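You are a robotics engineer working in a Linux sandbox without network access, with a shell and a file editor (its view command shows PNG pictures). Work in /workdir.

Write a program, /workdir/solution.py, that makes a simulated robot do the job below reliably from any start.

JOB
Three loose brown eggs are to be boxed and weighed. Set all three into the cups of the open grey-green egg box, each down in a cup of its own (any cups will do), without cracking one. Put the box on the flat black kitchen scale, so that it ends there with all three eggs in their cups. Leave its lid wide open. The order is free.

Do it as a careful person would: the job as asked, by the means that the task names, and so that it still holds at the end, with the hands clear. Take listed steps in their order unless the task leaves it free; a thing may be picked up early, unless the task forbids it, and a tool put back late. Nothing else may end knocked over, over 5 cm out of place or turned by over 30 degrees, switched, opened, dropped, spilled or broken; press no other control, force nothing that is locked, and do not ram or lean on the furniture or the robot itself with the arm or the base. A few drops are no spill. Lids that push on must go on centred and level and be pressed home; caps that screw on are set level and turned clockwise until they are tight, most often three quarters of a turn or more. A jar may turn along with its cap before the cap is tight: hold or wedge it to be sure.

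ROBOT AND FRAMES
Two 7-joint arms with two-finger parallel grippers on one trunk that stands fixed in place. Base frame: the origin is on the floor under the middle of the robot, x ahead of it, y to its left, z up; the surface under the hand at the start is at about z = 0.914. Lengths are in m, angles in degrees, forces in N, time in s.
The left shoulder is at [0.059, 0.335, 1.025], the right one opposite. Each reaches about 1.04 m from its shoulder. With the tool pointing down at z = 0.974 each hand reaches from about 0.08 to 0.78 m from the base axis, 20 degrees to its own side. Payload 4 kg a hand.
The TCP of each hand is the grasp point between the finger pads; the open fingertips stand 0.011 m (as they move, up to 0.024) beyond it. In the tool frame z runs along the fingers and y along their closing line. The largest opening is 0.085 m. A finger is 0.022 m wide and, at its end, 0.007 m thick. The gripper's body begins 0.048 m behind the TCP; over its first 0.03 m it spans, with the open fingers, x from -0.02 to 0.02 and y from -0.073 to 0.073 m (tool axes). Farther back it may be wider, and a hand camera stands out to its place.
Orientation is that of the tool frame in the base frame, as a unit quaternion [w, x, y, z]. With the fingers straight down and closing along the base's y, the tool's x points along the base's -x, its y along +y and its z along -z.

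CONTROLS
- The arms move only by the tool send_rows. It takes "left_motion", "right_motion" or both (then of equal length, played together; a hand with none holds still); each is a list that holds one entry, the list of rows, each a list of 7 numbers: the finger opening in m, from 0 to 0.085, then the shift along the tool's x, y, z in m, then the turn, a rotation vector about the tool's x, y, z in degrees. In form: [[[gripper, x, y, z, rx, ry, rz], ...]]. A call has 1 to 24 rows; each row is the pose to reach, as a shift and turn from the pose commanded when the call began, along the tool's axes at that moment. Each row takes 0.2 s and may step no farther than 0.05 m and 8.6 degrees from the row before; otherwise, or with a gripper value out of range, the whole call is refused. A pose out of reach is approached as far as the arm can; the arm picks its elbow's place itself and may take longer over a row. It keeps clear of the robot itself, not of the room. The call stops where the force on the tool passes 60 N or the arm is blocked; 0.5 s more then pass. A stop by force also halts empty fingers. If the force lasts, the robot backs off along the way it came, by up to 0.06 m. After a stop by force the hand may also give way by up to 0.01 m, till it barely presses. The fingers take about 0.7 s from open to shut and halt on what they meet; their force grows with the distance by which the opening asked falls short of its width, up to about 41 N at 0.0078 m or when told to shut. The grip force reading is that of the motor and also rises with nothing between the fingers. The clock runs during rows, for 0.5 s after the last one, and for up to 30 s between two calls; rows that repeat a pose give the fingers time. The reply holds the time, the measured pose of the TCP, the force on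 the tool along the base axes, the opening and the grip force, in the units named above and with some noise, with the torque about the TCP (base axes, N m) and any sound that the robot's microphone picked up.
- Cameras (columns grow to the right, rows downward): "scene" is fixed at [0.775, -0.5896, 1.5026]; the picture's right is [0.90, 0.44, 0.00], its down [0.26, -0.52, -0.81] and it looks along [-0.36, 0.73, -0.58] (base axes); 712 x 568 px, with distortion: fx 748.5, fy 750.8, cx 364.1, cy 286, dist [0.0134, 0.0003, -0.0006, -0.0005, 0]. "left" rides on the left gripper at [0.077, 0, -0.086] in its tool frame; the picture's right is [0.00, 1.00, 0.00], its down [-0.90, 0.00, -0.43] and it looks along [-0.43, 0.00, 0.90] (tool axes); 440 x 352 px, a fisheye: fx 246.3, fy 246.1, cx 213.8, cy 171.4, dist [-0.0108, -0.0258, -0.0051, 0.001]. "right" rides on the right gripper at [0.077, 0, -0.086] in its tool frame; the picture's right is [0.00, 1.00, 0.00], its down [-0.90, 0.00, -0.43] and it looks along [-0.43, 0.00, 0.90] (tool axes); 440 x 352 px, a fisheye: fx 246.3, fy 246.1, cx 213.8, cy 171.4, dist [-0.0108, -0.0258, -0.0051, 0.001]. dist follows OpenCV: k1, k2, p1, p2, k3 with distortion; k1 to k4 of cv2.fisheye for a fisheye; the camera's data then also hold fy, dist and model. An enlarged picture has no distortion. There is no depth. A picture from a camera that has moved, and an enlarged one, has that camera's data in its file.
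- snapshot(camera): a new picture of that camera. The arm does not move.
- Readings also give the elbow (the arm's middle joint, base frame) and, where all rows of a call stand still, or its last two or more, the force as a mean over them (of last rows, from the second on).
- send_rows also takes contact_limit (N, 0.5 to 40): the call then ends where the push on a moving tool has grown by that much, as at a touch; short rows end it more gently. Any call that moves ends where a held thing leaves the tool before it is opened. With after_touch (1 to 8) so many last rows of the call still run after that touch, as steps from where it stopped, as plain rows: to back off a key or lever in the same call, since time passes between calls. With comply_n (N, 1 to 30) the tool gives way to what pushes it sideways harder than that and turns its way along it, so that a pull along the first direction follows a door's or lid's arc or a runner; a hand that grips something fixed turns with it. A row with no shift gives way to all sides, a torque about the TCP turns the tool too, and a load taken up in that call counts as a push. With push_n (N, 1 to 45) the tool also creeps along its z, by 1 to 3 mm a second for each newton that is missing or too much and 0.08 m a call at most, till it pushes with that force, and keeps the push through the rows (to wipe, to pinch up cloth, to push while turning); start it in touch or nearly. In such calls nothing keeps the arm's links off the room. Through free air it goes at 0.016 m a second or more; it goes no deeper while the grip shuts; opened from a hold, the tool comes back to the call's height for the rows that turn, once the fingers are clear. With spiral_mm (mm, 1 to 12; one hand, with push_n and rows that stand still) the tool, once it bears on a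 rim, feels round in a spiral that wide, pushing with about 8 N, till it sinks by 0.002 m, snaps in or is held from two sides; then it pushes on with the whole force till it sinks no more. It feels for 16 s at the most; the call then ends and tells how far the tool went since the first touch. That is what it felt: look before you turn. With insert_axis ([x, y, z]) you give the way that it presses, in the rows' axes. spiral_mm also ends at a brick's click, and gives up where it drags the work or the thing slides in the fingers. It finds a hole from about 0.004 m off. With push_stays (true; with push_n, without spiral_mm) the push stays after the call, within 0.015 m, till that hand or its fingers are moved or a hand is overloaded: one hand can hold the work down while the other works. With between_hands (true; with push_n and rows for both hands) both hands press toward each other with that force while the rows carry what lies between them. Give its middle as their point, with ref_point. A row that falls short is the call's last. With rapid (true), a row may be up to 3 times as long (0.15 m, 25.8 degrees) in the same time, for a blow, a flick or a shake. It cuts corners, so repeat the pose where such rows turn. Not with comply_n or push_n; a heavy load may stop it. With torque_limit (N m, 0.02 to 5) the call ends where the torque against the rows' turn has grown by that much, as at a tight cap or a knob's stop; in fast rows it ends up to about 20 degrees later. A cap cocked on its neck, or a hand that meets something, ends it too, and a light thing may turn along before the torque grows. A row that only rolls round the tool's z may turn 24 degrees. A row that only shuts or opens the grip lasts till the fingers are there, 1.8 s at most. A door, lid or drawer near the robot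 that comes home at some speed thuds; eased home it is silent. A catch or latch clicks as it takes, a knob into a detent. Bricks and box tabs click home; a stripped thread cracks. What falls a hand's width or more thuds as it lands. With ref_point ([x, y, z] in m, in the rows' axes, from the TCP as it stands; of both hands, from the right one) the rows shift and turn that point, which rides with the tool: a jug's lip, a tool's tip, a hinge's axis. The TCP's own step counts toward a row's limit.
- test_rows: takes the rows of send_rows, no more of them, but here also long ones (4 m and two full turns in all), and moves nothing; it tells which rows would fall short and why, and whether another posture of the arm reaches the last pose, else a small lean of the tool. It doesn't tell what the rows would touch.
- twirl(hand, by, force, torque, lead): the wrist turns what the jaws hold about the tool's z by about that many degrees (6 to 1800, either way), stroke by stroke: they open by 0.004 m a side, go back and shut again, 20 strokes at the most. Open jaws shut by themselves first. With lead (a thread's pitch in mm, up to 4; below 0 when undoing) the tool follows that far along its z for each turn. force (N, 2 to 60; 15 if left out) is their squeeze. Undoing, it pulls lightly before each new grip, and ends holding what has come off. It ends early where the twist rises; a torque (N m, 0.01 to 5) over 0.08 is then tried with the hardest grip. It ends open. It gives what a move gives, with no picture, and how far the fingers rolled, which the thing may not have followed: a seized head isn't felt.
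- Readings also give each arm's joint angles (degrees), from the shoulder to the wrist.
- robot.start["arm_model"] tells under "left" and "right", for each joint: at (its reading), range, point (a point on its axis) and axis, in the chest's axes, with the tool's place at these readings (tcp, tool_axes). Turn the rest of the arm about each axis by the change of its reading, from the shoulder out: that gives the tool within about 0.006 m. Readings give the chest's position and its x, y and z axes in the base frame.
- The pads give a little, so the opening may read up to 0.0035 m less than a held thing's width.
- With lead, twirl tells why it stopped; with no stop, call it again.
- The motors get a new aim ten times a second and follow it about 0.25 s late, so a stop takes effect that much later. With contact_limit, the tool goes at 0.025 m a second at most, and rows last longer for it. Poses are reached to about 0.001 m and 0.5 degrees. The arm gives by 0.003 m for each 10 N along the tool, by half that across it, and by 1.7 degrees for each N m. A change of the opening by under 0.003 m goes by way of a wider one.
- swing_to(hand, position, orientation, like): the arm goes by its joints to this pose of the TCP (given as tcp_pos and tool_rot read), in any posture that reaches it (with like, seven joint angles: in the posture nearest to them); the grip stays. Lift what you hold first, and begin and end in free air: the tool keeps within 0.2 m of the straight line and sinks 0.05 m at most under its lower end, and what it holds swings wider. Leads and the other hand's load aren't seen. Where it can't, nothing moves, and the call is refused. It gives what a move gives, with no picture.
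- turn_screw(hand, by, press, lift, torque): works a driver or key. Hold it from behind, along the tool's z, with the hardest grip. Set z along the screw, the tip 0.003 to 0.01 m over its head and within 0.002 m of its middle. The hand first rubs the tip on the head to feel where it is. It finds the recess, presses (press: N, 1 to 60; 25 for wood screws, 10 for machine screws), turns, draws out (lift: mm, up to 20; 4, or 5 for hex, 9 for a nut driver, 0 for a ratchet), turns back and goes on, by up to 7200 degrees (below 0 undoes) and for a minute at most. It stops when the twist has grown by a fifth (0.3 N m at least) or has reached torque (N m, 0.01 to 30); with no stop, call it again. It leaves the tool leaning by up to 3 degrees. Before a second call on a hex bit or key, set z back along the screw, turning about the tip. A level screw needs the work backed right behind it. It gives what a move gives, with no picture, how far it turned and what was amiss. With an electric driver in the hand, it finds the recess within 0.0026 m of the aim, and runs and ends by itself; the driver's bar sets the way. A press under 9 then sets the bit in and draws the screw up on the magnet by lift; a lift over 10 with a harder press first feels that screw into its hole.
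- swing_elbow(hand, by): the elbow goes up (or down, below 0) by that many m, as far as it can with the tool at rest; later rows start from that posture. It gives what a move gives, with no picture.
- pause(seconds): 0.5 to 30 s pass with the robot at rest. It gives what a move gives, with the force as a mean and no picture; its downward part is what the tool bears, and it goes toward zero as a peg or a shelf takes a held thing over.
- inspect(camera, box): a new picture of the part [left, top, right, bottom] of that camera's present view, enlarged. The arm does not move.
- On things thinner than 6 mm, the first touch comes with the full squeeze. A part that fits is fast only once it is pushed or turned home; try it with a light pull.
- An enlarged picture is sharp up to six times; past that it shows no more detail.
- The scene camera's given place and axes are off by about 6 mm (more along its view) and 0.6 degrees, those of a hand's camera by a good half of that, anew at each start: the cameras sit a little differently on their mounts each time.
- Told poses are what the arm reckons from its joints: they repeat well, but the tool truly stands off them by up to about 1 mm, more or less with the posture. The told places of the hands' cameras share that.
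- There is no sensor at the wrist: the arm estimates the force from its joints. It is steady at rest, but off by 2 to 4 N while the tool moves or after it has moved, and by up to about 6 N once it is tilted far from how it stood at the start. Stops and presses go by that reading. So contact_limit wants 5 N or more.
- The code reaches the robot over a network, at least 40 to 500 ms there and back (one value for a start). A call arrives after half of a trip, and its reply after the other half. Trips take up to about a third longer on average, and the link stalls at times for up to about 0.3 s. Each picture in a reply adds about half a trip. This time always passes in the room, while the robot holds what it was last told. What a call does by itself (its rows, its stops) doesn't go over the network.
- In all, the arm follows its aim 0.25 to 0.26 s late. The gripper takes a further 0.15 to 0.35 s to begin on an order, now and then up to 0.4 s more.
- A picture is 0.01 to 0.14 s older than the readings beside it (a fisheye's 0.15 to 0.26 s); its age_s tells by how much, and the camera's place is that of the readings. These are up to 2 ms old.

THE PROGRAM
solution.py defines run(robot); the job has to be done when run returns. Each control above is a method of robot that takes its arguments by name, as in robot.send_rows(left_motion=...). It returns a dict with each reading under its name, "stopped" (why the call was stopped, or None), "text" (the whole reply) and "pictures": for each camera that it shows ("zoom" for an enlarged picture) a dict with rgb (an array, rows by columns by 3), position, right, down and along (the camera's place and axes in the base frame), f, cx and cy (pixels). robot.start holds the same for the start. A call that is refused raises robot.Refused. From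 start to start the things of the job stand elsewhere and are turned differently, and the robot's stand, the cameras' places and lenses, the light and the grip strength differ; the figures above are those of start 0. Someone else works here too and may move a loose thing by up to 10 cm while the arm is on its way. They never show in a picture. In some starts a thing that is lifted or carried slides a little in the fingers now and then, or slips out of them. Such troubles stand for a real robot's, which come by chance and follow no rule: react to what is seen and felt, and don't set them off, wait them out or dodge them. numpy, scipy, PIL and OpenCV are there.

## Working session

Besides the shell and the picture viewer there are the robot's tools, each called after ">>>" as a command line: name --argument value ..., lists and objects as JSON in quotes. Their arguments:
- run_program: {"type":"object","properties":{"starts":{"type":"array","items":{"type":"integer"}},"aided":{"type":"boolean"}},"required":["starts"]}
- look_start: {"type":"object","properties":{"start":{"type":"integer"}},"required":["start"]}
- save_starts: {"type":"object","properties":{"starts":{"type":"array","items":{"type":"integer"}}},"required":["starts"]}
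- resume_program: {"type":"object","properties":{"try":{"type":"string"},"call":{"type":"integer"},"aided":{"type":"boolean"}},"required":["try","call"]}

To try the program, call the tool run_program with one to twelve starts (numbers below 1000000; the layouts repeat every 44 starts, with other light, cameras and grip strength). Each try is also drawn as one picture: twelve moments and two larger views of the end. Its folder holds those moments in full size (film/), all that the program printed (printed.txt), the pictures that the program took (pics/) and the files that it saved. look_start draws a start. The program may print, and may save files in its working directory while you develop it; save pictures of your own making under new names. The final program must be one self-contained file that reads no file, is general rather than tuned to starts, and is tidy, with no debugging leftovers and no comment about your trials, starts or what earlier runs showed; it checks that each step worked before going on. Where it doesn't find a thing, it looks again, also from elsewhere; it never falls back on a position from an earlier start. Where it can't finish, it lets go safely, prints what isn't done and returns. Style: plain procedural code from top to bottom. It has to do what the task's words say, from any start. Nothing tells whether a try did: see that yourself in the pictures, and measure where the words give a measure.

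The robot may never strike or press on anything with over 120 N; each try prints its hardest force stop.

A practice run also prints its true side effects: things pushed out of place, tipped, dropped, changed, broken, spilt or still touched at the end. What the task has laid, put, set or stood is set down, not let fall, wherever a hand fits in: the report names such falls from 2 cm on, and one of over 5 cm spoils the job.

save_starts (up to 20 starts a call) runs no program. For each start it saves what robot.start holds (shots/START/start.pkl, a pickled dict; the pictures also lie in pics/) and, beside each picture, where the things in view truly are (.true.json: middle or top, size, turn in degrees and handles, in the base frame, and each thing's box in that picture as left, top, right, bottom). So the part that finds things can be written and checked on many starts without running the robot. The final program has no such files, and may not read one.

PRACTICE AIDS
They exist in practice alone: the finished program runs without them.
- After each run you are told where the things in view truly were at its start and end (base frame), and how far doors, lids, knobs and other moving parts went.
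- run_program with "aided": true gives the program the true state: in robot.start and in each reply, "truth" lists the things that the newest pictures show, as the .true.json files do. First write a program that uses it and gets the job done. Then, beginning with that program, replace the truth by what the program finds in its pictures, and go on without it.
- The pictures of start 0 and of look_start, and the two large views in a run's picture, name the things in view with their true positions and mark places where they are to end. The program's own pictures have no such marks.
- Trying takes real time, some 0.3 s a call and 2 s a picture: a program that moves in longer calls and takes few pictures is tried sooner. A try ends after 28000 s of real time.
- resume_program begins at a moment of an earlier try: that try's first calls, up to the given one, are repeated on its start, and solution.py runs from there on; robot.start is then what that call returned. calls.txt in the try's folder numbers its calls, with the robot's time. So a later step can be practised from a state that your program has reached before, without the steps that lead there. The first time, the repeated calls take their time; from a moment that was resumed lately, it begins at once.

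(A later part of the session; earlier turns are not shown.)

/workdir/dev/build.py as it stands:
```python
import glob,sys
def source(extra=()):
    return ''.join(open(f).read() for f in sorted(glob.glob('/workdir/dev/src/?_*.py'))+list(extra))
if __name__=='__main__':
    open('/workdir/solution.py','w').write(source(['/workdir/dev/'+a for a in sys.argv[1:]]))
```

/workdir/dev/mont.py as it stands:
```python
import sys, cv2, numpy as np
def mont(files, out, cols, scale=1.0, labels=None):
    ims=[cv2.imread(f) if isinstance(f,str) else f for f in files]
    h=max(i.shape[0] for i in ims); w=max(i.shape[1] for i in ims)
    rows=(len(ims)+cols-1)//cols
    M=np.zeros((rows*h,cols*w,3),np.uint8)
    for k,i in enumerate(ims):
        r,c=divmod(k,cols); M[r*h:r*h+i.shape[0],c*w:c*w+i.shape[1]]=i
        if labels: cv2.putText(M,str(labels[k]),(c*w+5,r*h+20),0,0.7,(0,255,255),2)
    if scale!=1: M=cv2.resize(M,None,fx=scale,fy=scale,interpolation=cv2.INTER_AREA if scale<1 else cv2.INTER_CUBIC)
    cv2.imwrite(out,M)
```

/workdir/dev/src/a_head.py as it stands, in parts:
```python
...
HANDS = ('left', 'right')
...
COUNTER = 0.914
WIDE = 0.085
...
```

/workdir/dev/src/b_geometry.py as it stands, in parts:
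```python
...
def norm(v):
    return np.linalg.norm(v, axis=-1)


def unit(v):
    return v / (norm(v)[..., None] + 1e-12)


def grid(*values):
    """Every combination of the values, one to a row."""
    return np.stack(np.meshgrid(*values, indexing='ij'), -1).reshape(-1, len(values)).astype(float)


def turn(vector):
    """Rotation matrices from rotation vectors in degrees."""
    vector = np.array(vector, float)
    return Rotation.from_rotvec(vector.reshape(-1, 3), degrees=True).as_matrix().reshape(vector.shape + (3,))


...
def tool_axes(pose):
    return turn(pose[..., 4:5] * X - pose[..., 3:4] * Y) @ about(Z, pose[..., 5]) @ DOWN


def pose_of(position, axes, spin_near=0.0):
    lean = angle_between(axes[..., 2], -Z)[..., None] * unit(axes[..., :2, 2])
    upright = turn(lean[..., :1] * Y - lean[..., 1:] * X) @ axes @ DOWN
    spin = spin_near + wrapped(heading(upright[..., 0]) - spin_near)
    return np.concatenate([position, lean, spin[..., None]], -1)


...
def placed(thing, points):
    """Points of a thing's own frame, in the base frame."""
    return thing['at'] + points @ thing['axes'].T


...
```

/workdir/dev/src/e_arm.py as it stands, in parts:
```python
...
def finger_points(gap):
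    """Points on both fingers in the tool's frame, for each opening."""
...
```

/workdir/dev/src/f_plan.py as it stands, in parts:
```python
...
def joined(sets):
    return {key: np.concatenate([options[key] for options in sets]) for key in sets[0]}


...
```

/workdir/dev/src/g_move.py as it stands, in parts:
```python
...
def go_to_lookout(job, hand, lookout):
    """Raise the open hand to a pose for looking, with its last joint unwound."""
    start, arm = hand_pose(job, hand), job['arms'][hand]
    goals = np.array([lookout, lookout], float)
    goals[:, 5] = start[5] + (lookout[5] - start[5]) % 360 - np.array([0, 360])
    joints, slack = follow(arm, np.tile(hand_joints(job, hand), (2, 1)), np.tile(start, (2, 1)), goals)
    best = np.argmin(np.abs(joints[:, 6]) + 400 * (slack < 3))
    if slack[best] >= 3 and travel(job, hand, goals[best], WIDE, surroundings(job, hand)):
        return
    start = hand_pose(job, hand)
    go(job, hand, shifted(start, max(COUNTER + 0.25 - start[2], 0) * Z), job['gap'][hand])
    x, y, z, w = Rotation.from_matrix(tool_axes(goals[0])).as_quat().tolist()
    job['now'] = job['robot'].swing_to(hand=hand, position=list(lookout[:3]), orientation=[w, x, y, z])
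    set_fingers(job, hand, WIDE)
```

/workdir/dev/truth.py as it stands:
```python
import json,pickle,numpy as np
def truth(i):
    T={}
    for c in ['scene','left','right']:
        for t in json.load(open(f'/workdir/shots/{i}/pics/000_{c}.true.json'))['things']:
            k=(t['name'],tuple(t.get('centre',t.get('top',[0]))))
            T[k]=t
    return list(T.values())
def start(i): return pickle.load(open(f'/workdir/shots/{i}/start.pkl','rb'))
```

```bash
cd /workdir/dev; python -c "
from mont import mont
f=['../runs/010_start40/pics/0%s.png'%n for n in ['07_left','08_right','17_right','29_right','41_right','52_right','65_left','76_left']]
mont(f,'a.png',4)
"; cat ../runs/010_start40/calls.txt | head -16; ls ../runs/010_start40/film
```

```text
1 5.1 s send_rows
2 7.7 s send_rows
3 12.9 s send_rows
4 14.8 s send_rows
5 15.1 s snapshot
6 15.5 s snapshot
7 15.8 s snapshot
8 17.2 s pause
9 22.4 s send_rows
10 24.2 s send_rows
11 25.5 s send_rows
12 27.7 s send_rows
13 27.9 s snapshot
14 28.3 s snapshot
15 30.4 s send_rows
16 32.2 s send_rows
00_0s.png
01_13s.png
02_22s.png
03_28s.png
04_39s.png
05_53s.png
06_58s.png
07_69s.png
08_85s.png
09_98s.png
10_110s.png
11_118s.png
```

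View /workdir/dev/a.png

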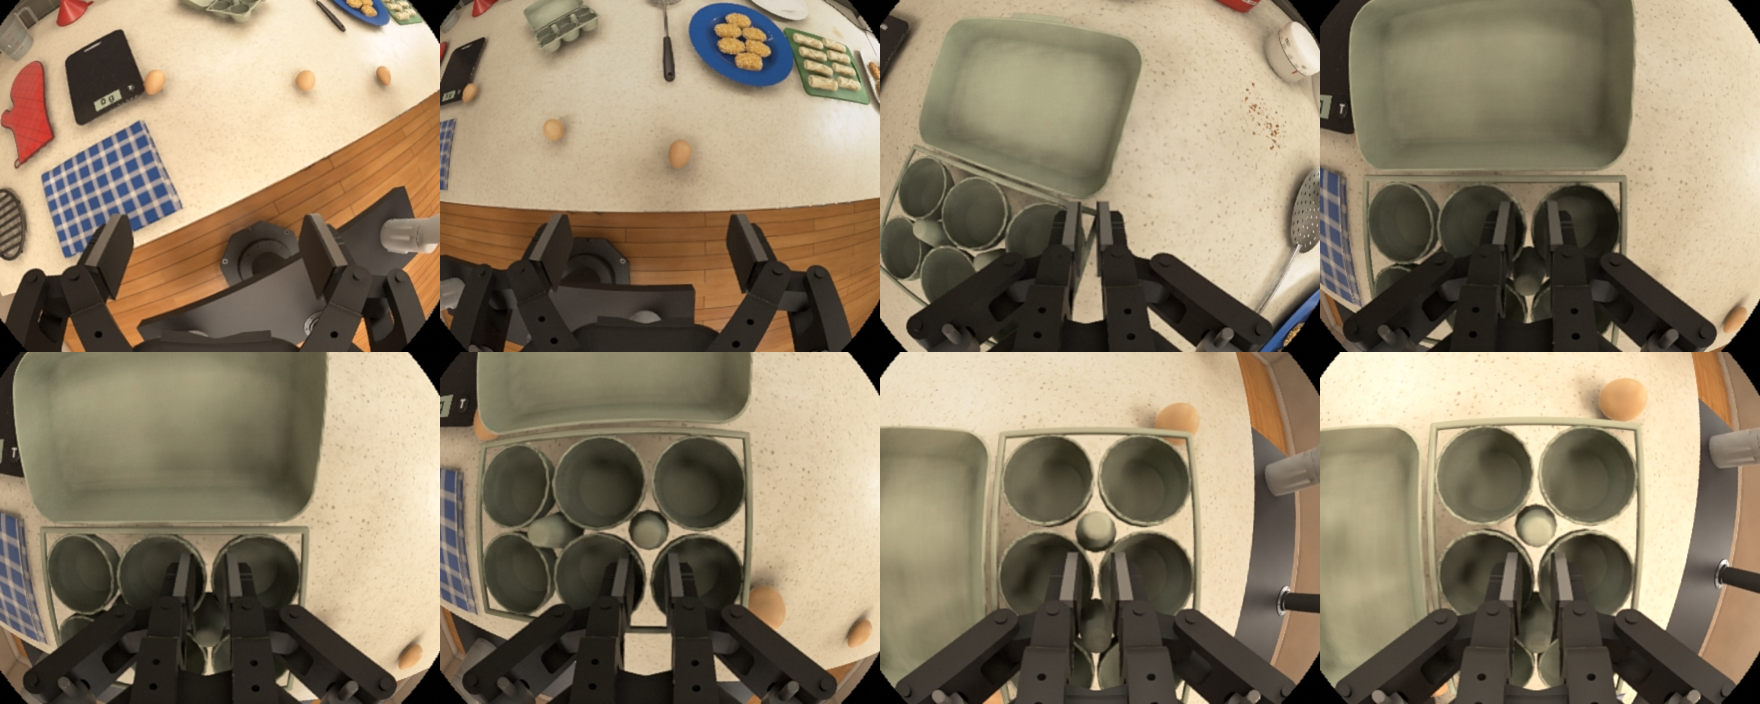

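View /workdir/runs/010_start40/film.png

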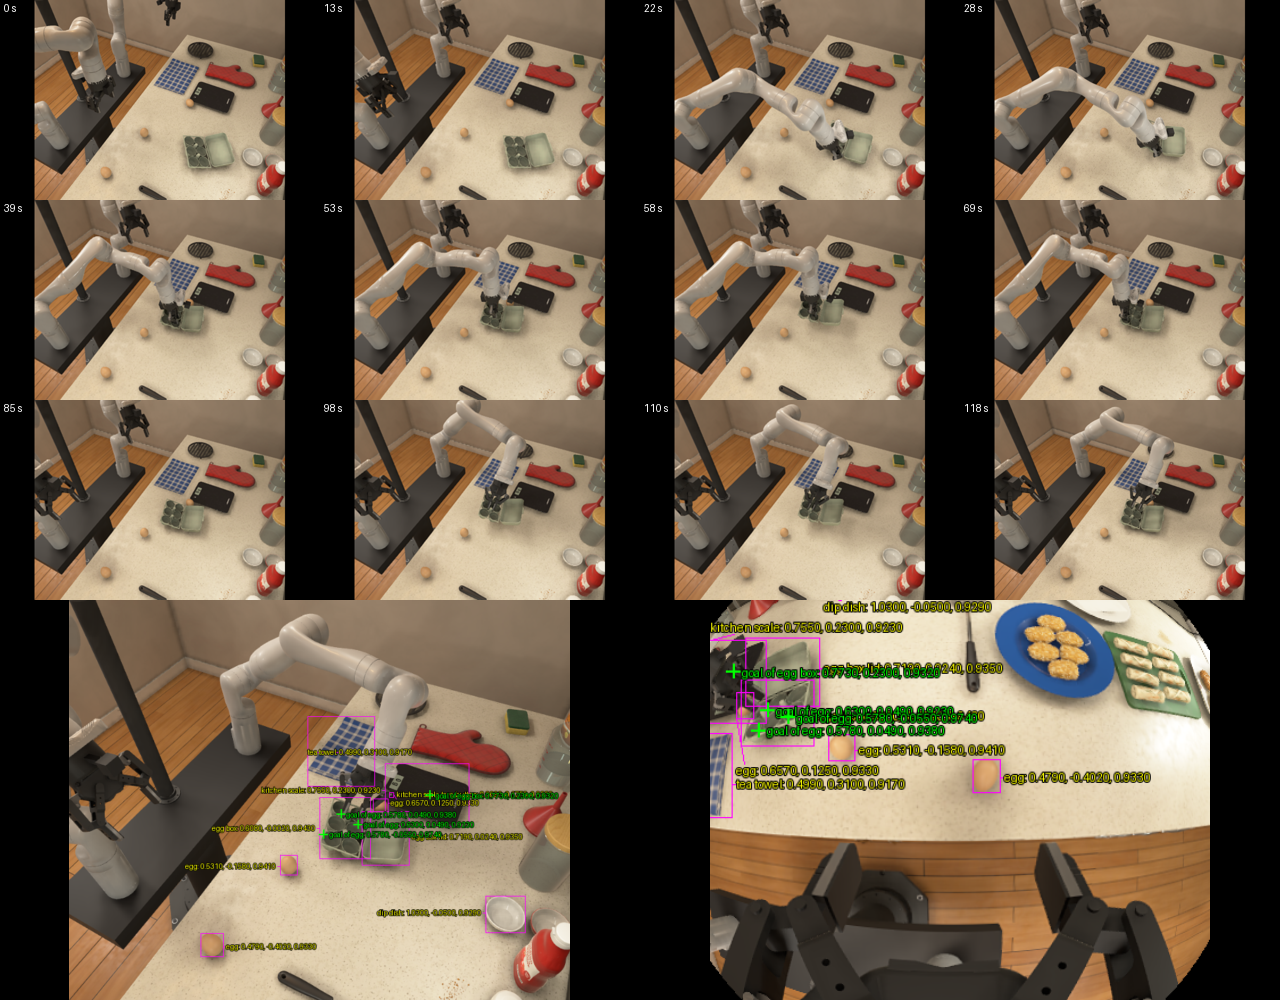

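```bash
cd /workdir/dev && cat > exp2.py <<'EOF'


def T(job, name, near=None):
    L = [t for t in job['now']['truth'] if t['name'] == name]
    return L[0] if L else None


def run(robot):
    s = robot.start
    print(s['right_tcp_pos'], [(t['name'], t.get('centre'), t.get('yaw')) for t in s['truth'] if 'egg' in t['name']])
    r = robot.snapshot(camera='right')
    print([(t['name'], t.get('centre'), t.get('yaw')) for t in r['truth'] if 'egg' in t['name']])
EOF
python build.py exp2.py
```

```text
(no output)
```

>>> resume_program --try "010_start40" --call 9 --aided true

```text
start 40: the program ran to its end; ended at 23 s after 1 calls; force stops 0; side effects: eggs doesn't lie flat; picture: runs/011_start40/film.png
truly, at the start (base frame, m): egg middle [0.657, 0.125, 0.933], turned -115.0 degrees; egg box middle [0.793, -0.148, 0.943], turned -57.0 degrees; egg middle [0.531, -0.158, 0.941], turned -103.0 degrees; egg middle [0.479, -0.402, 0.933], turned 90.0 degrees; kitchen scale pan top [0.773, 0.23, 0.932], turned -90.0 degrees; trivet middle [0.54, 0.62, 0.923], turned -90.0 degrees; tea towel middle [0.499, 0.31, 0.917], its own corners [[0.404, 0.172, 0.915], [0.41, 0.171, 0.917], [0.41, 0.181, 0.918], [0.407, 0.182, 0.919]], 26% lying open
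truly, at the end (base frame, m): egg middle [0.657, 0.125, 0.933], turned -115.0 degrees; egg box middle [0.77, -0.08, 0.943], turned -88.0 degrees; egg middle [0.531, -0.158, 0.941], turned -103.0 degrees; egg middle [0.479, -0.402, 0.933], turned 90.0 degrees; kitchen scale pan top [0.773, 0.23, 0.932], turned -90.0 degrees; egg box lid middle [0.883, -0.076, 0.935], turned to 150.0 degrees (shut 0.0, open 150.0); skimmer middle [0.815, -0.385, 0.923], turned 1.0 degrees; dip dish middle [1.03, -0.05, 0.929], turned -90.0 degrees; dial middle [1.07, -0.255, 0.962], turned to 0.0 degrees (shut 0.0, open 355.0); kitchen timer middle [1.07, -0.255, 0.931], turned -80.0 degrees; tomato ketchup bottle middle [1.1, -0.15, 1.012], turned -80.0 degrees; tomato ketchup bottle flip lid middle [1.1, -0.15, 1.114], turned to -0.0 degrees (shut 0.0, open 150.0); dip dish middle [1.125, -0.035, 0.929], turned -90.0 degrees; kitchen roll middle [1.105, -0.37, 1.029], turned -90.0 degrees; salt shaker middle [0.96, -0.505, 0.958], turned -90.0 degrees; kitchen scale tare button middle [0.669, 0.175, 0.933], slid to -0.0 (shut 0.0, open 0.002)
truly, parts that move: kitchen scale tare button slides from 0 (shut) to 2 (open) mm: -0 at the start, -0 to -0 on the way, -0 at the end; egg box lid turns from 0 (shut) to 150 (open) degrees: 150 at the start, 150 to 150 on the way, 150 at the end; dial turns from 0 (shut) to 355 (open) degrees: 0 at the start, 0 to 0 on the way, 0 at the end; tomato ketchup bottle flip lid turns from 0 (shut) to 150 (open) degrees: -0 at the start, -0 to -0 on the way, -0 at the end
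[0.8065, -0.1667, 1.0041] [('egg', [0.657, 0.125, 0.933], -115.0), ('egg box', [0.77, -0.08, 0.943], -88.0), ('egg', [0.531, -0.158, 0.941], -103.0), ('egg', [0.479, -0.402, 0.933], 90.0), ('egg box lid', [0.883, -0.076, 0.935], None)]
[('egg', [0.657, 0.125, 0.933], -115.0), ('egg box', [0.77, -0.08, 0.943], -88.0), ('egg', [0.531, -0.158, 0.941], -103.0), ('egg', [0.479, -0.402, 0.933], 90.0), ('egg box lid', [0.883, -0.076, 0.935], None)]
```

```bash
cd /workdir/dev; python - <<'EOF'
from mont import mont
import cv2
ims=[cv2.imread(f'../shots/{i}/pics/000_{c}.png')[190:352,0:440] for i,c in((0,'left'),(5,'right'),(11,'left'),(17,'right'),(26,'left'),(33,'right'))]
mont(ims,'a.png',2,2.2)
EOF
```

```text
(no output)
```

View /workdir/dev/a.png

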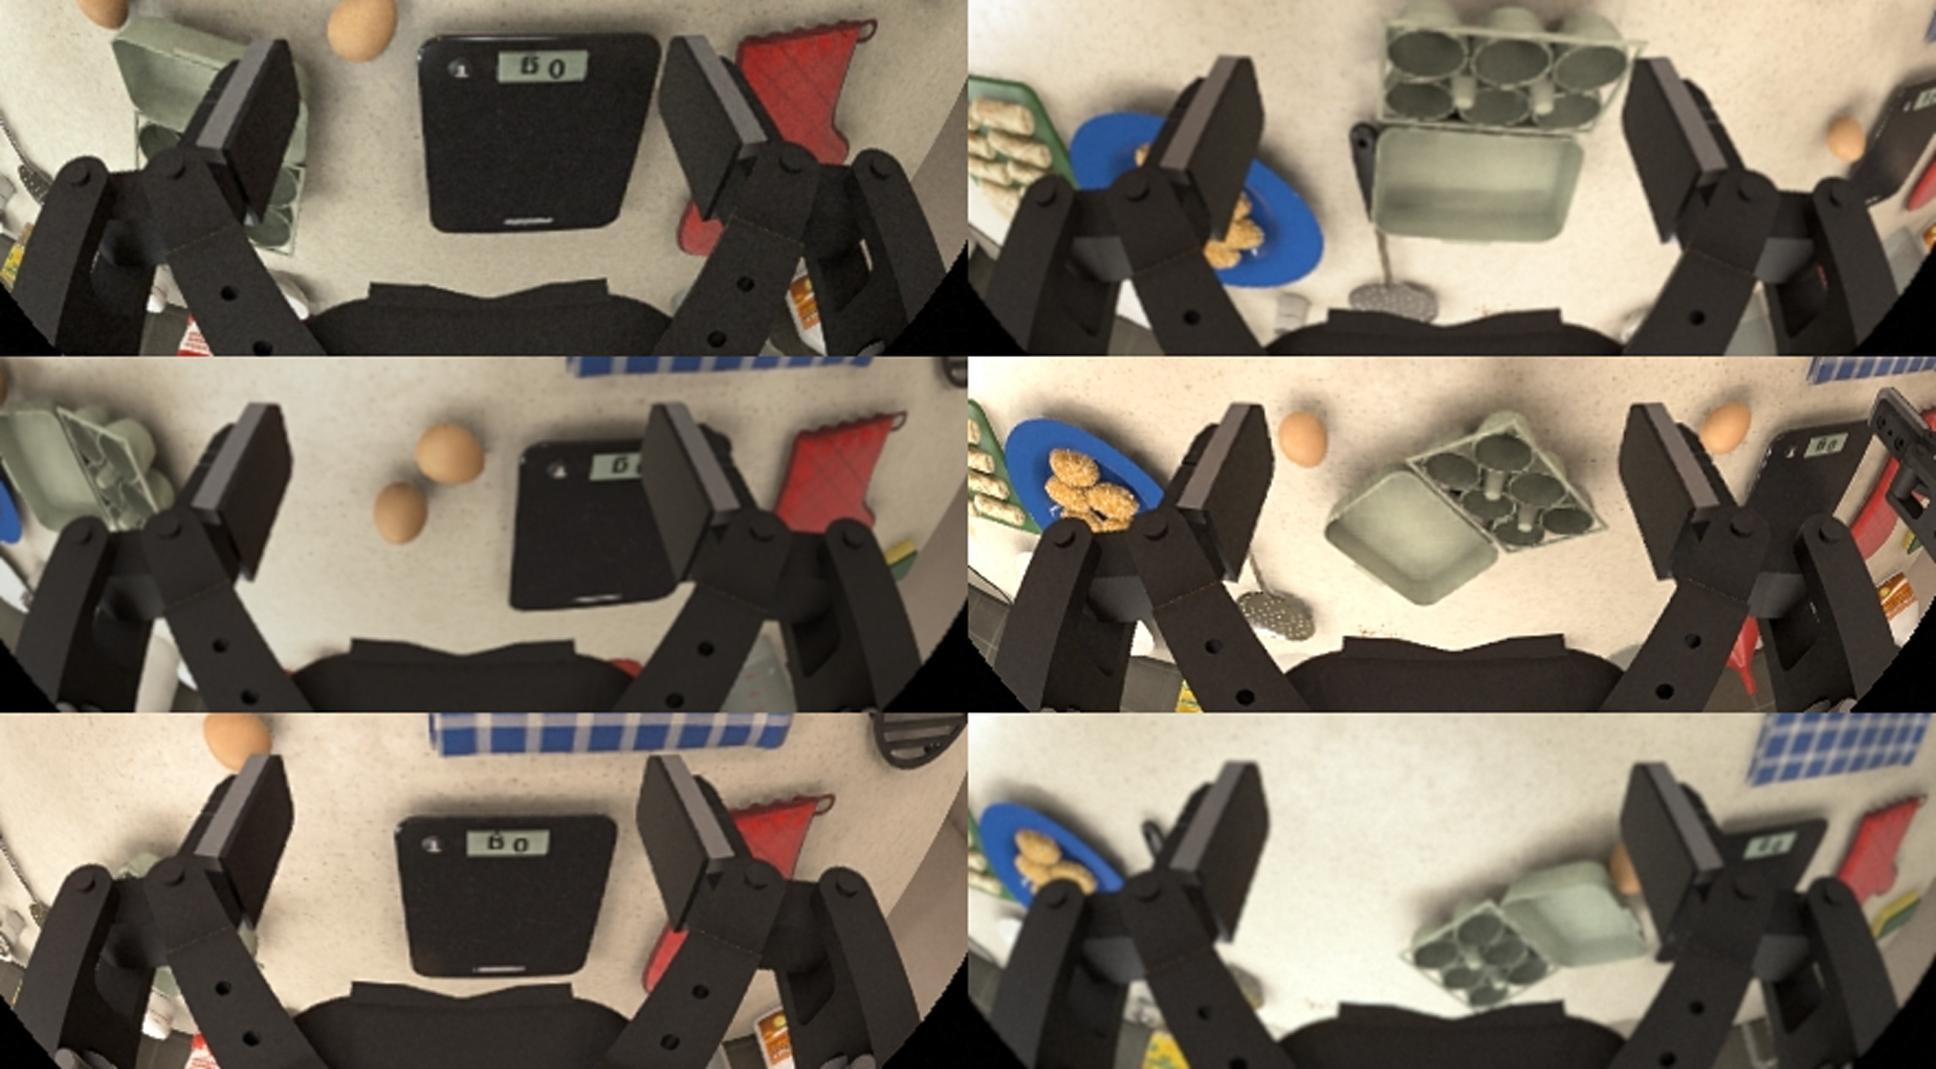

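```bash
cd /workdir/dev/src && sed -i "s/^LOOKOUTS = .*/LOOKOUTS = ({'left': (0.38, 0.12, 1.30, 35, -16, 155), 'right': (0.38, -0.33, 1.30, 38, 3, 185)},\n            {'left': (0.53, 0.20, 1.24, 26, -16, 150), 'right': (0.53, -0.27, 1.24, 29, 8, 195)},\n            {'left': (0.34, 0.25, 1.20, 15, -22, 125), 'right': (0.36, -0.22, 1.20, 22, -12, 150)})/" a_head.py && cat > c_camera.py <<'EOF'


# ---------------------------------------------------------------- pictures

def project(view, points):
    offset = points - view['position']
    across, ahead = offset @ np.column_stack([view['right'], view['down']]), offset @ view['along']
    if view.get('model') == 'fisheye':
        angle = np.arctan2(norm(across), ahead)
        flat = unit(across) * (angle * np.polyval([*view['dist'][::-1], 1], angle ** 2))[..., None]
    else:
        flat = across / ahead[..., None]
    return flat * (view['f'], view.get('fy', view['f'])) + (view['cx'], view['cy'])


def sight_line(view, pixel):
    """The direction in which a hand camera sees a pixel."""
    flat = (pixel - (view['cx'], view['cy'])) / (view['f'], view['fy'])
    angle = norm(flat)
    for _ in range(10):
        angle = norm(flat) / np.polyval([*view['dist'][::-1], 1], angle ** 2)
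    across = np.sin(angle)[..., None] * unit(flat) @ np.array([view['right'], view['down']])
    return across + np.cos(angle)[..., None] * view['along']


def at_height(view, pixel, height):
    line = sight_line(view, pixel)
    return view['position'] + line * (height - view['position'][2]) / line[..., 2:]


def sample(image, pixels):
    """The picture's values at the pixels; not a number where it shows nothing."""
    pixels = np.nan_to_num(pixels, nan=-1)
    return map_coordinates(image, [pixels[..., 1], pixels[..., 0]], order=1, cval=np.nan)


def shown(view, feature, points):
    return sample(view[feature], project(view, points))


def ramp(value, low, high):
    return np.clip((value - low) / (high - low), 0, 1)


def counter_colour(view):
    """The colour of the bare counter, which is most of what is bright in the work area."""
    pixels = project(view, grid(np.arange(0.42, 0.85, 0.01), np.arange(-0.4, 0.14, 0.01), (COUNTER,)))
    colours = np.column_stack([sample(view['rgb'][..., i].astype(float), pixels) for i in range(3)])
    colours = colours[np.isfinite(colours[:, 0])]
    colours = colours[colours[:, 1] >= np.percentile(colours[:, 1], 25)]
    unclipped = colours[colours[:, 0] <= max(245, np.percentile(colours[:, 0], 20))]
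    return np.median(unclipped / unclipped[:, 1:2], axis=0) * np.median(colours[:, 1])


def blind_part(view, pose, gap):
    """The pixels that show the hand itself or lie outside the lens."""
    mask = np.uint8(cv2.blur(view['rgb'].max(-1), (3, 3)) < 0)
    rows, columns = np.indices(mask.shape)
    if view.get('model') == 'fisheye':
        mask[np.hypot(columns - view['cx'], rows - view['cy']) > 0.95 * view['f']] = 1
    finger, links = np.split(finger_points(gap), 2)[0], grid((-0.02, 0.02), (0.012, 0.05, 0.073), (-0.05,))
    parts = [finger[:-9], np.vstack([finger[-9:], links, (0, gap / 2 + 0.045, -0.035)])]
    for part in parts + [part * (1, -1, 1) for part in parts] + [grid((-0.03, 0.02), (-0.04, 0.04), (-0.048, -0.07))]:
        pixels = np.clip(project(view, pose[:3] + part @ tool_axes(pose).T), -5000, 5000)
        cv2.fillConvexPoly(mask, cv2.convexHull(np.int32(pixels)), 1)
    return cv2.dilate(mask, np.ones((5, 5), np.uint8)) > 0


def add_features(view, white, blind):
    """Add images of brightness and of likeness to egg, box and counter, all relative to the counter."""
    def smooth(width):
        return np.where(blind[..., None], np.nan, cv2.GaussianBlur(np.float32(view['rgb']), (0, 0), width) / white)

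    fine = smooth(0.7 if view.get('model') == 'fisheye' else 1.2)
    r, g, b = np.moveaxis(np.log(smooth(1.0 if view.get('model') == 'fisheye' else 2.0) + 0.02), -1, 0)
    red, yellow = r - g, g - b
    view['light'] = np.log(fine[..., 1] + 0.08)
    view['cool'] = (fine[..., 1] + fine[..., 2]) / 2 - fine[..., 0]
    view['egg'] = ramp(red, 0.04, 0.09) * ramp(red + yellow, 0.13, 0.25) * ramp(red, 0.42, 0.34) * ramp(g, -1.7, -1.3)
    view['green'] = ramp(yellow - red - 0.03 * np.minimum(g, 0), 0.03, 0.075) * ramp(red, 0.04, 0) * ramp(red, -0.25, -0.17)
    view['green'] *= ramp(g, -2.0, -1.7) * ramp(g, 0.05, -0.05)
    view['dark'] = ramp(g, -0.7, -1.2) * ramp(red, 0.3, 0.2) * ramp(yellow, -0.7, -0.5)
    view['bare'] = ramp(np.hypot(red, yellow), 0.16, 0.1) * ramp(g, -0.7, -0.5) * (1 - view['green'])
    return view


def moved(thing, change):
    """The thing shifted by the first three numbers and turned about its origin by the last three."""
    rotation = turn(change[3:])
    return dict(thing, at=thing['at'] + change[:3], **{key: rotation @ thing[key] for key in ('axis', 'axes') if key in thing})


def nearby_edges(view, feature, points, ahead, reach):
    """Search across an outline for where the feature rises toward the outside."""
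    pixels = project(view, points)
    outward = unit(project(view, ahead) - pixels)[:, ::-1] * (-1, 1)
    per_metre = view['f'] / norm(points - view['position'])
    window = np.maximum(reach * per_metre, 2.0)[:, None]
    parts = np.linspace(-1, 1, 33)
    inner, outer = (sample(view[feature], pixels[:, None] + outward[:, None]
                           * (window * parts + side * np.maximum(window / 10, 1))[..., None]) for side in (-1, 1))
    visible = np.isfinite(outer - inner)[:, len(parts) // 2]
    rise = np.nan_to_num(outer - inner) * np.exp(-0.3 * parts ** 2)
    best, strength = parts[rise.argmax(1)], rise.max(1)
    found = visible & (np.abs(best) < 1) & (strength > max(0.25 * np.percentile(strength, 80), 0.015))
    return dict(target=pixels + window * best[:, None] * outward, outward=outward, visible=visible, found=found,
                tolerance=np.maximum(window[:, 0] / 4, 0.0004 * per_metre))


def fit(thing, outline, feature, views, spread, reaches):
    """Move a thing until its outline lies on the edges in the views, each of which may be a little off.

    spread is how far it may well shift (m) and turn (degrees). The result's match is the share
    of its visible outline that has an edge, and seen is the share that is visible.
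    """
    def outlines(x):
        for view, slide in zip(views, x[6:].reshape(-1, 2)):
            doubt = view['doubt'] * norm(thing['at'] - view['position'])
            yield [line + doubt * slide @ np.array([view['right'], view['down']])
                   for line in outline(moved(thing, x[:6] * spread), view)]

    def misses(x):
        pixels = np.vstack([project(view, lines[0]) for view, lines in zip(views, outlines(x))])
        return ((pixels - edges['target']) * edges['outward']).sum(1) / edges['tolerance']

    x = np.zeros(6 + 2 * len(views))
    for reach in reaches:
        edges = joined([nearby_edges(view, feature, *lines, reach) for view, lines in zip(views, outlines(x))])
        miss = misses(x)
        slopes = np.nan_to_num(np.column_stack([misses(x + nudge) - miss for nudge in 1e-3 * np.eye(len(x))]) / 1e-3)
        miss, step = np.nan_to_num(miss), 0 * x
        for _ in range(6):
            weight = 0.3 * edges['found'] / (1 + (miss + slopes @ step) ** 2)
            step = -np.linalg.solve(slopes.T * weight @ slopes + np.eye(len(x)), slopes.T * weight @ miss + x)
        x = x + step
    agreement = edges['found'] * np.exp(-0.5 * (miss + slopes @ step) ** 2)
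    return dict(moved(thing, x[:6] * spread), seen=edges['visible'].mean(),
                match=agreement.sum() / max(edges['visible'].sum(), 12) - 0.004 * x @ x)


def finger_outline(hand, view):
    edges = np.concatenate([FINGER_EDGES, FINGER_EDGES[:, ::-1] * (1, -1, 1)]) - hand['eye']
    return [placed(hand, np.linspace(edges[:, 0], edges[:, 1], 7).reshape(-1, 3) + ahead)
            for ahead in (0, np.tile(0.01 * (edges[:, 1] - edges[:, 0]), (7, 1)))]


def mount_error(picture, pose):
    """How the open fingers seem shifted and turned about the camera, in the tool's frame."""
    axes = tool_axes(pose)
    light = cv2.GaussianBlur(np.float32(picture['rgb'][..., 1]), (0, 0), 0.7) / np.percentile(picture['rgb'][..., 1], 85)
    view = dict(picture, light=np.sqrt(light + 0.05), doubt=0)
    told = dict(at=picture['position'], axes=axes, eye=(picture['position'] - pose[:3]) @ axes)
    fits = [fit(dict(told, at=told['at'] + shift * axes[:, 0]), finger_outline, 'light', [view],
                np.repeat([0.005, 0.25], 3), (0.007, 0.004, 0.002, 0.001, 0.001)) for shift in (0, -0.005, 0.005)]
    best = max(fits, key=lambda hand: hand['match'])
    return dict(shift=(best['at'] - told['at']) @ axes, turn=axes.T @ best['axes'], match=best['match'])


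def corrected(picture, pose, mount):
    """The picture with its camera's place put right."""
    axes = tool_axes(pose)
    undo = axes @ mount['turn'].T @ axes.T
    return dict(picture, position=picture['position'] - undo @ axes @ mount['shift'], doubt=0.005,
                **{key: undo @ picture[key] for key in ('right', 'down', 'along')})
EOF
cd .. && cat > cal.py <<'EOF'
import sys,time
from build import source
exec(source())
from truth import truth,start
from mont import mont
np.set_printoptions(suppress=True,linewidth=200)
def hp(s,h):
    w,x,y,z=s[h+'_tool_rot']; return pose_of(np.array(s[h+'_tcp_pos']),Rotation.from_quat([x,y,z,w]).as_matrix())
P=[(start(i)['pictures'][h],hp(start(i),h)) for i in range(44) for h in HANDS]
def intool(pic,pose):
    R=tool_axes(pose); return dict(pic,position=(pic['position']-pose[:3])@R,**{k:pic[k]@R for k in('right','down','along')})
nom=intool(*P[0]); nom.update(position=np.array([0.0768,0,-0.086]))
def hit(uv,ax,val):
    d=sight_line(nom,np.array(uv,float)); return nom['position']+d*(val-nom['position'][ax])/d[ax]
FINGER_EDGES=np.array([[hit(b,ax,v),hit(a,ax,v)] for a,b,ax,v in [
 ((128,214),(132,233),1,-0.0425),((131,248),(118,282),1,-0.0425),((116,209.5),(124,209.5),0,0.009),
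 ((112,304),(130,336),0,0.017),((170,319),(188,321),2,-0.048),((196,322),(210,325),2,-0.048),
 ((85,243),(97,224),0,0.007),((13,300),(24,274),0,0.013)]])
def run():
    M=[mount_error(*p) for p in P]
    X=np.array([[*m['shift']*1000,*Rotation.from_matrix(m['turn']).as_rotvec(degrees=True),m['match']] for m in M])
    return M,X
for it in range(6):
    t=time.time(); M,X=run()
    print(it,'mean',X.mean(0).round(2),'sd',X.std(0).round(2),'match',np.percentile(X[:,6],[0,5,25,50]).round(2),round(time.time()-t,1))
    N=len(FINGER_EDGES); res=[]
    for (pic,pose),m in zip(P,M):
        v=corrected(pic,pose,m); v['light']=np.sqrt(cv2.GaussianBlur(np.float32(pic['rgb'][...,1]),(0,0),0.7)/200+0.05)
        pts,ah=finger_outline(dict(at=pose[:3],axes=tool_axes(pose),eye=0),v)
        e=nearby_edges(v,'light',pts,ah,0.0015); r=((e['target']-project(v,pts))*e['outward']).sum(1); r[~e['found']]=np.nan
        r=r.reshape(7,2*N); res+=[r[:,:N],r[::-1,N:]]
    res=np.array(res); med=np.nanmedian(res,0); print('  seg mad',np.nanmedian(np.abs(res-med),(0,1)).round(2),'curv',np.abs(med).max(0).round(2),'found',np.isfinite(res).mean((0,1)).round(2))
    mean=X[:,:6].mean(0)
    for j in range(N):
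        a=np.polyfit(np.linspace(0,1,7),med[:,j],1); uv=project(nom,FINGER_EDGES[j]); n=unit(uv[1]-uv[0])[::-1]*(-1,1)
        for e in(0,1):
            d=FINGER_EDGES[j,e]-nom['position']
            FINGER_EDGES[j,e]=nom['position']+sight_line(nom,uv[e]+np.polyval(a,e)*n)*norm(d)
    # keep the mean correction at zero without breaking the mirror symmetry
    FINGER_EDGES=(FINGER_EDGES-nom['position'])@turn([0,mean[4],0]).T+nom['position']+mean[:3]*[1,0,1]/1000
print((FINGER_EDGES*1000).round(1).tolist())
M,X=run(); print(np.percentile(X,[0,16,50,84,100],axis=0).round(2))
ims=[]
for k in list(np.argsort(X[:,6])[:5])+[np.argsort(X[:,6])[44]]:
    pic,pose=P[k]; v=corrected(pic,pose,M[k]); im=cv2.resize(pic['rgb'][190:,:,::-1],None,fx=2,fy=2,interpolation=cv2.INTER_CUBIC)
    for u in project(v,finger_outline(dict(at=pose[:3],axes=tool_axes(pose),eye=0),v)[0]): cv2.circle(im,(int(u[0]*2+1),int((u[1]-190)*2+1)),1,(0,255,0),-1)
    b=blind_part(v,pose,WIDE); c,_=cv2.findContours(cv2.resize(np.uint8(b[190:]),None,fx=2,fy=2),0,1); cv2.drawContours(im,c,-1,(255,0,255),1)
    ims.append(im); print(k,X[k].round(2))
mont(ims,'a.png',2)
EOF
OMP_NUM_THREADS=1 python cal.py
```

```text
0 mean [-0.46 -0.27  0.19  0.02 -0.06  0.03  0.72] sd [2.7  2.19 4.09 0.07 0.05 0.08 0.06] match [0.58 0.62 0.67 0.73] 3.1Traceback (most recent call last):
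  File "/workdir/dev/cal.py", line 28, in <module>
    v=corrected(pic,pose,m); v['light']=np.sqrt(cv2.GaussianBlur(np.float32(pic['rgb'][...,1]),(0,0),0.7)/200+0.05)
  File "<string>", line 298, in corrected
  File "<string>", line 90, in tool_axes
ValueError: operands could not be broadcast together with shapes (88,7) (3,) 
```

View /workdir/dev/a.png

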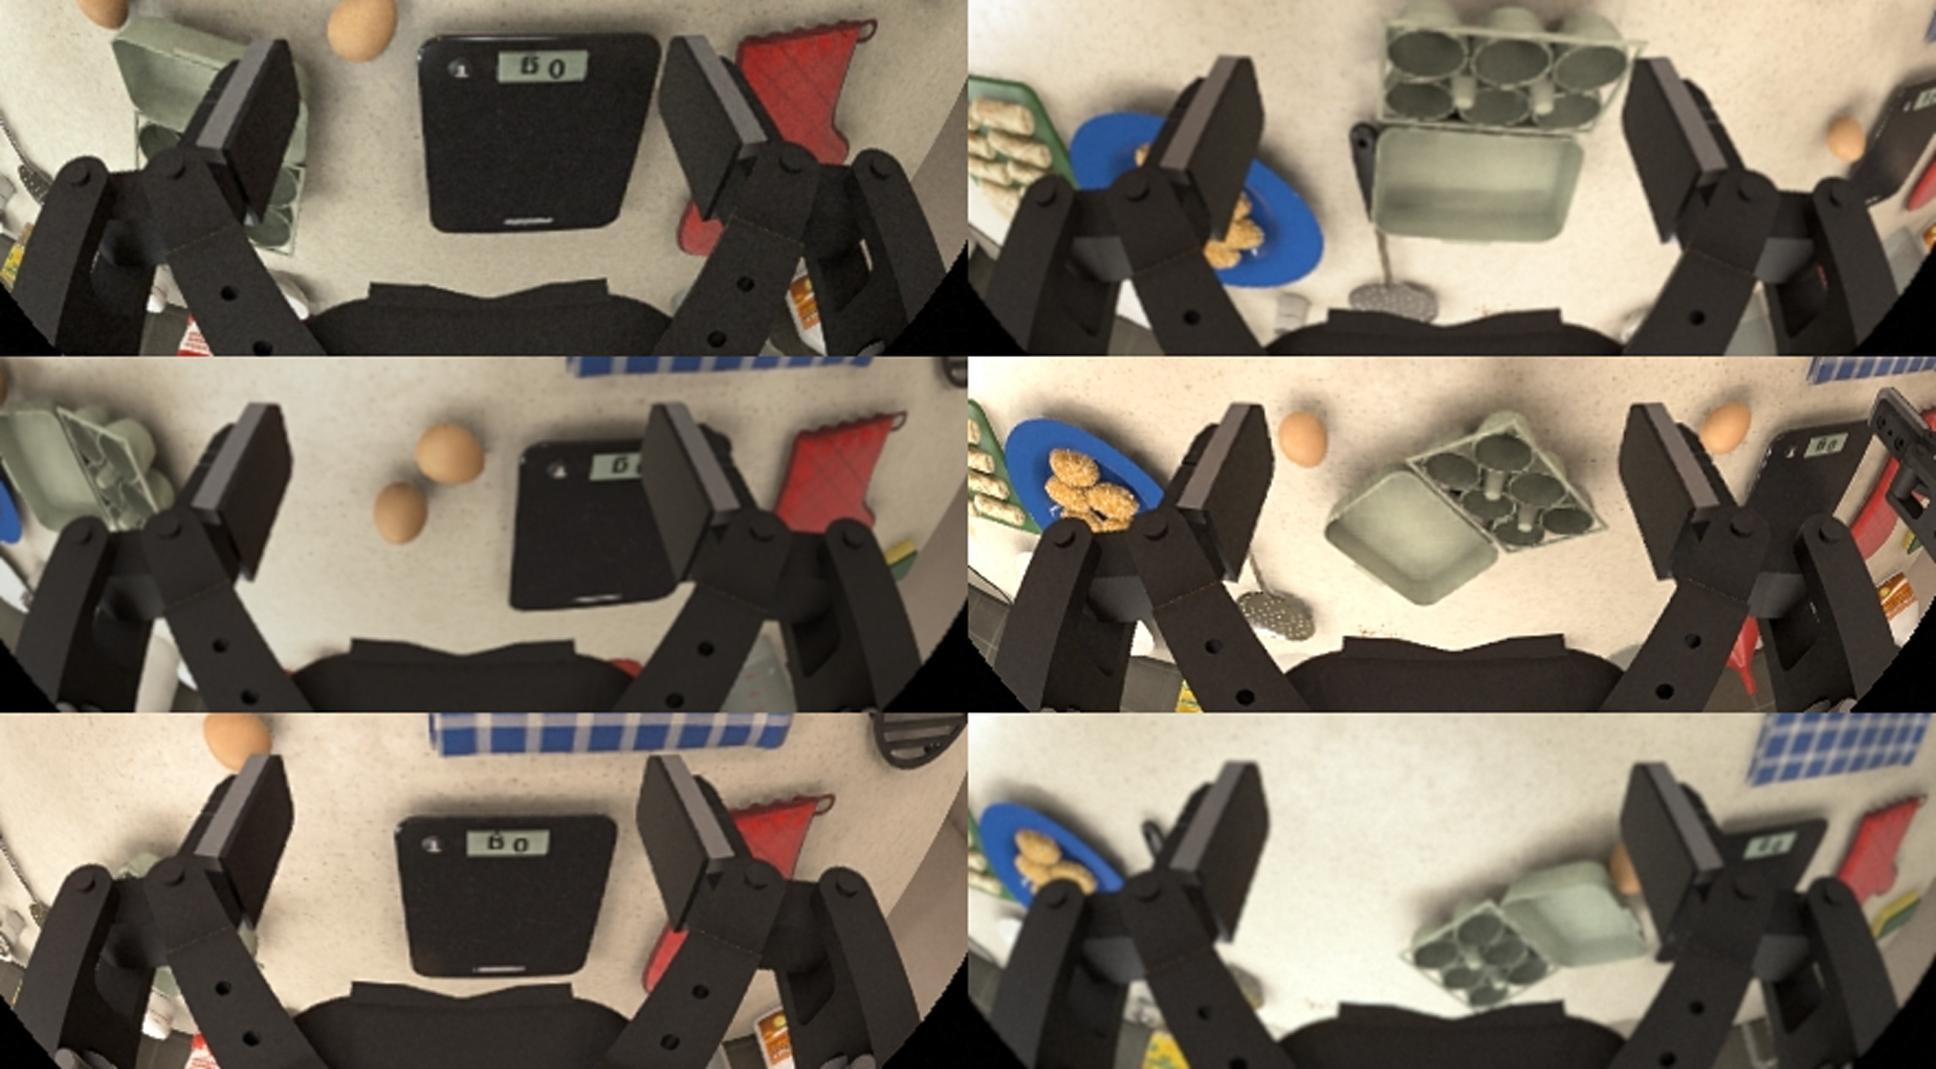

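```bash
cd /workdir/dev && sed -i -E 's/\bX\b/XX/g' cal.py && OMP_NUM_THREADS=1 python cal.py 2>&1 | grep -v Warn
```

```text
0 mean [-0.46 -0.27  0.19  0.02 -0.06  0.03  0.72] sd [2.7  2.19 4.09 0.07 0.05 0.08 0.06] match [0.58 0.62 0.67 0.73] 3.1
  seg mad [0.31 0.19 0.2  0.32 0.28 0.3  0.19 0.39] curv [0.73 0.57 0.55 1.26 0.58 0.87 0.78 1.11] found [0.91 0.83 0.8  0.92 0.95 0.99 0.94 0.93]
1 mean [ 0.01 -0.26  0.03  0.07 -0.01  0.    0.85] sd [2.69 2.18 4.11 0.12 0.06 0.11 0.07] match [0.7  0.72 0.8  0.87] 2.8
  seg mad [0.19 0.19 0.18 0.32 0.29 0.29 0.19 0.22] curv [0.18 0.19 0.18 0.   0.29 0.   0.19 0.22] found [0.91 0.83 0.81 0.93 0.95 0.98 0.93 0.93]
2 mean [-0.01 -0.26  0.    0.07 -0.    0.    0.85] sd [2.69 2.18 4.11 0.12 0.06 0.11 0.07] match [0.7  0.72 0.79 0.87] 2.8
  seg mad [0.18 0.19 0.19 0.32 0.28 0.29 0.19 0.22] curv [0.   0.   0.18 0.   0.28 0.   0.19 0.22] found [0.91 0.83 0.8  0.93 0.96 0.98 0.93 0.93]
3 mean [-0.02 -0.26 -0.01  0.07  0.    0.    0.85] sd [2.69 2.18 4.11 0.12 0.06 0.11 0.07] match [0.7  0.72 0.8  0.87] 2.7
  seg mad [0.18 0.19 0.18 0.32 0.28 0.29 0.19 0.22] curv [0.   0.   0.17 0.   0.28 0.   0.19 0.  ] found [0.91 0.83 0.81 0.92 0.95 0.98 0.93 0.93]
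4 mean [-0.01 -0.26  0.01  0.07 -0.   -0.    0.85] sd [2.69 2.18 4.11 0.12 0.06 0.11 0.07] match [0.7  0.72 0.8  0.87] 2.7
  seg mad [0.19 0.19 0.18 0.32 0.28 0.29 0.19 0.22] curv [0.18 0.   0.17 0.   0.28 0.   0.18 0.  ] found [0.91 0.83 0.8  0.93 0.96 0.98 0.93 0.93]
5 mean [ 0.   -0.26 -0.01  0.07  0.   -0.    0.85] sd [2.69 2.18 4.12 0.12 0.06 0.11 0.07] match [0.7  0.72 0.8  0.87] 2.6
  seg mad [0.18 0.19 0.19 0.32 0.28 0.29 0.19 0.22] curv [0.   0.   0.18 0.   0.28 0.   0.18 0.  ] found [0.91 0.83 0.8  0.92 0.95 0.98 0.93 0.93]
[[[-4.5, -42.1, 9.0], [7.3, -42.2, 9.4]], [[-9.3, -42.3, -21.1], [-9.8, -42.6, 2.8]], [[8.4, -45.2, 11.5], [8.8, -49.6, 11.4]], [[16.5, -21.3, -58.9], [16.5, -29.4, -49.5]], [[8.5, -7.7, -47.8], [9.1, -13.1, -47.9]], [[6.0, -1.2, -48.1], [7.9, -5.4, -48.0]], [[6.3, -56.7, 0.7], [6.1, -56.9, -13.7]], [[12.7, -73.1, -43.9], [12.8, -71.2, -58.0]]]
[[-8.16 -5.85 -9.52 -0.21 -0.12 -0.26  0.7 ]
 [-2.09 -2.41 -3.75 -0.03 -0.06 -0.11  0.78]
 [-0.41 -0.61 -0.04  0.08 -0.01 -0.01  0.87]
 [ 2.79  2.17  3.53  0.16  0.05  0.11  0.92]
 [ 6.66  5.58 11.75  0.41  0.17  0.27  0.96]]
80 [ 0.76  0.3  -4.59 -0.1   0.05 -0.01  0.7 ]
20 [ 1.09 -0.86 -4.36  0.13 -0.01 -0.08  0.7 ]
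56 [-5.06 -3.19  9.71  0.12 -0.01  0.01  0.7 ]
75 [ 1.21  1.59 -6.8  -0.04 -0.09  0.11  0.71]
50 [ 3.12  2.65 -8.16  0.07 -0.05  0.02  0.72]
32 [ 0.9  -0.73 -0.05 -0.05  0.07 -0.08  0.87]
```

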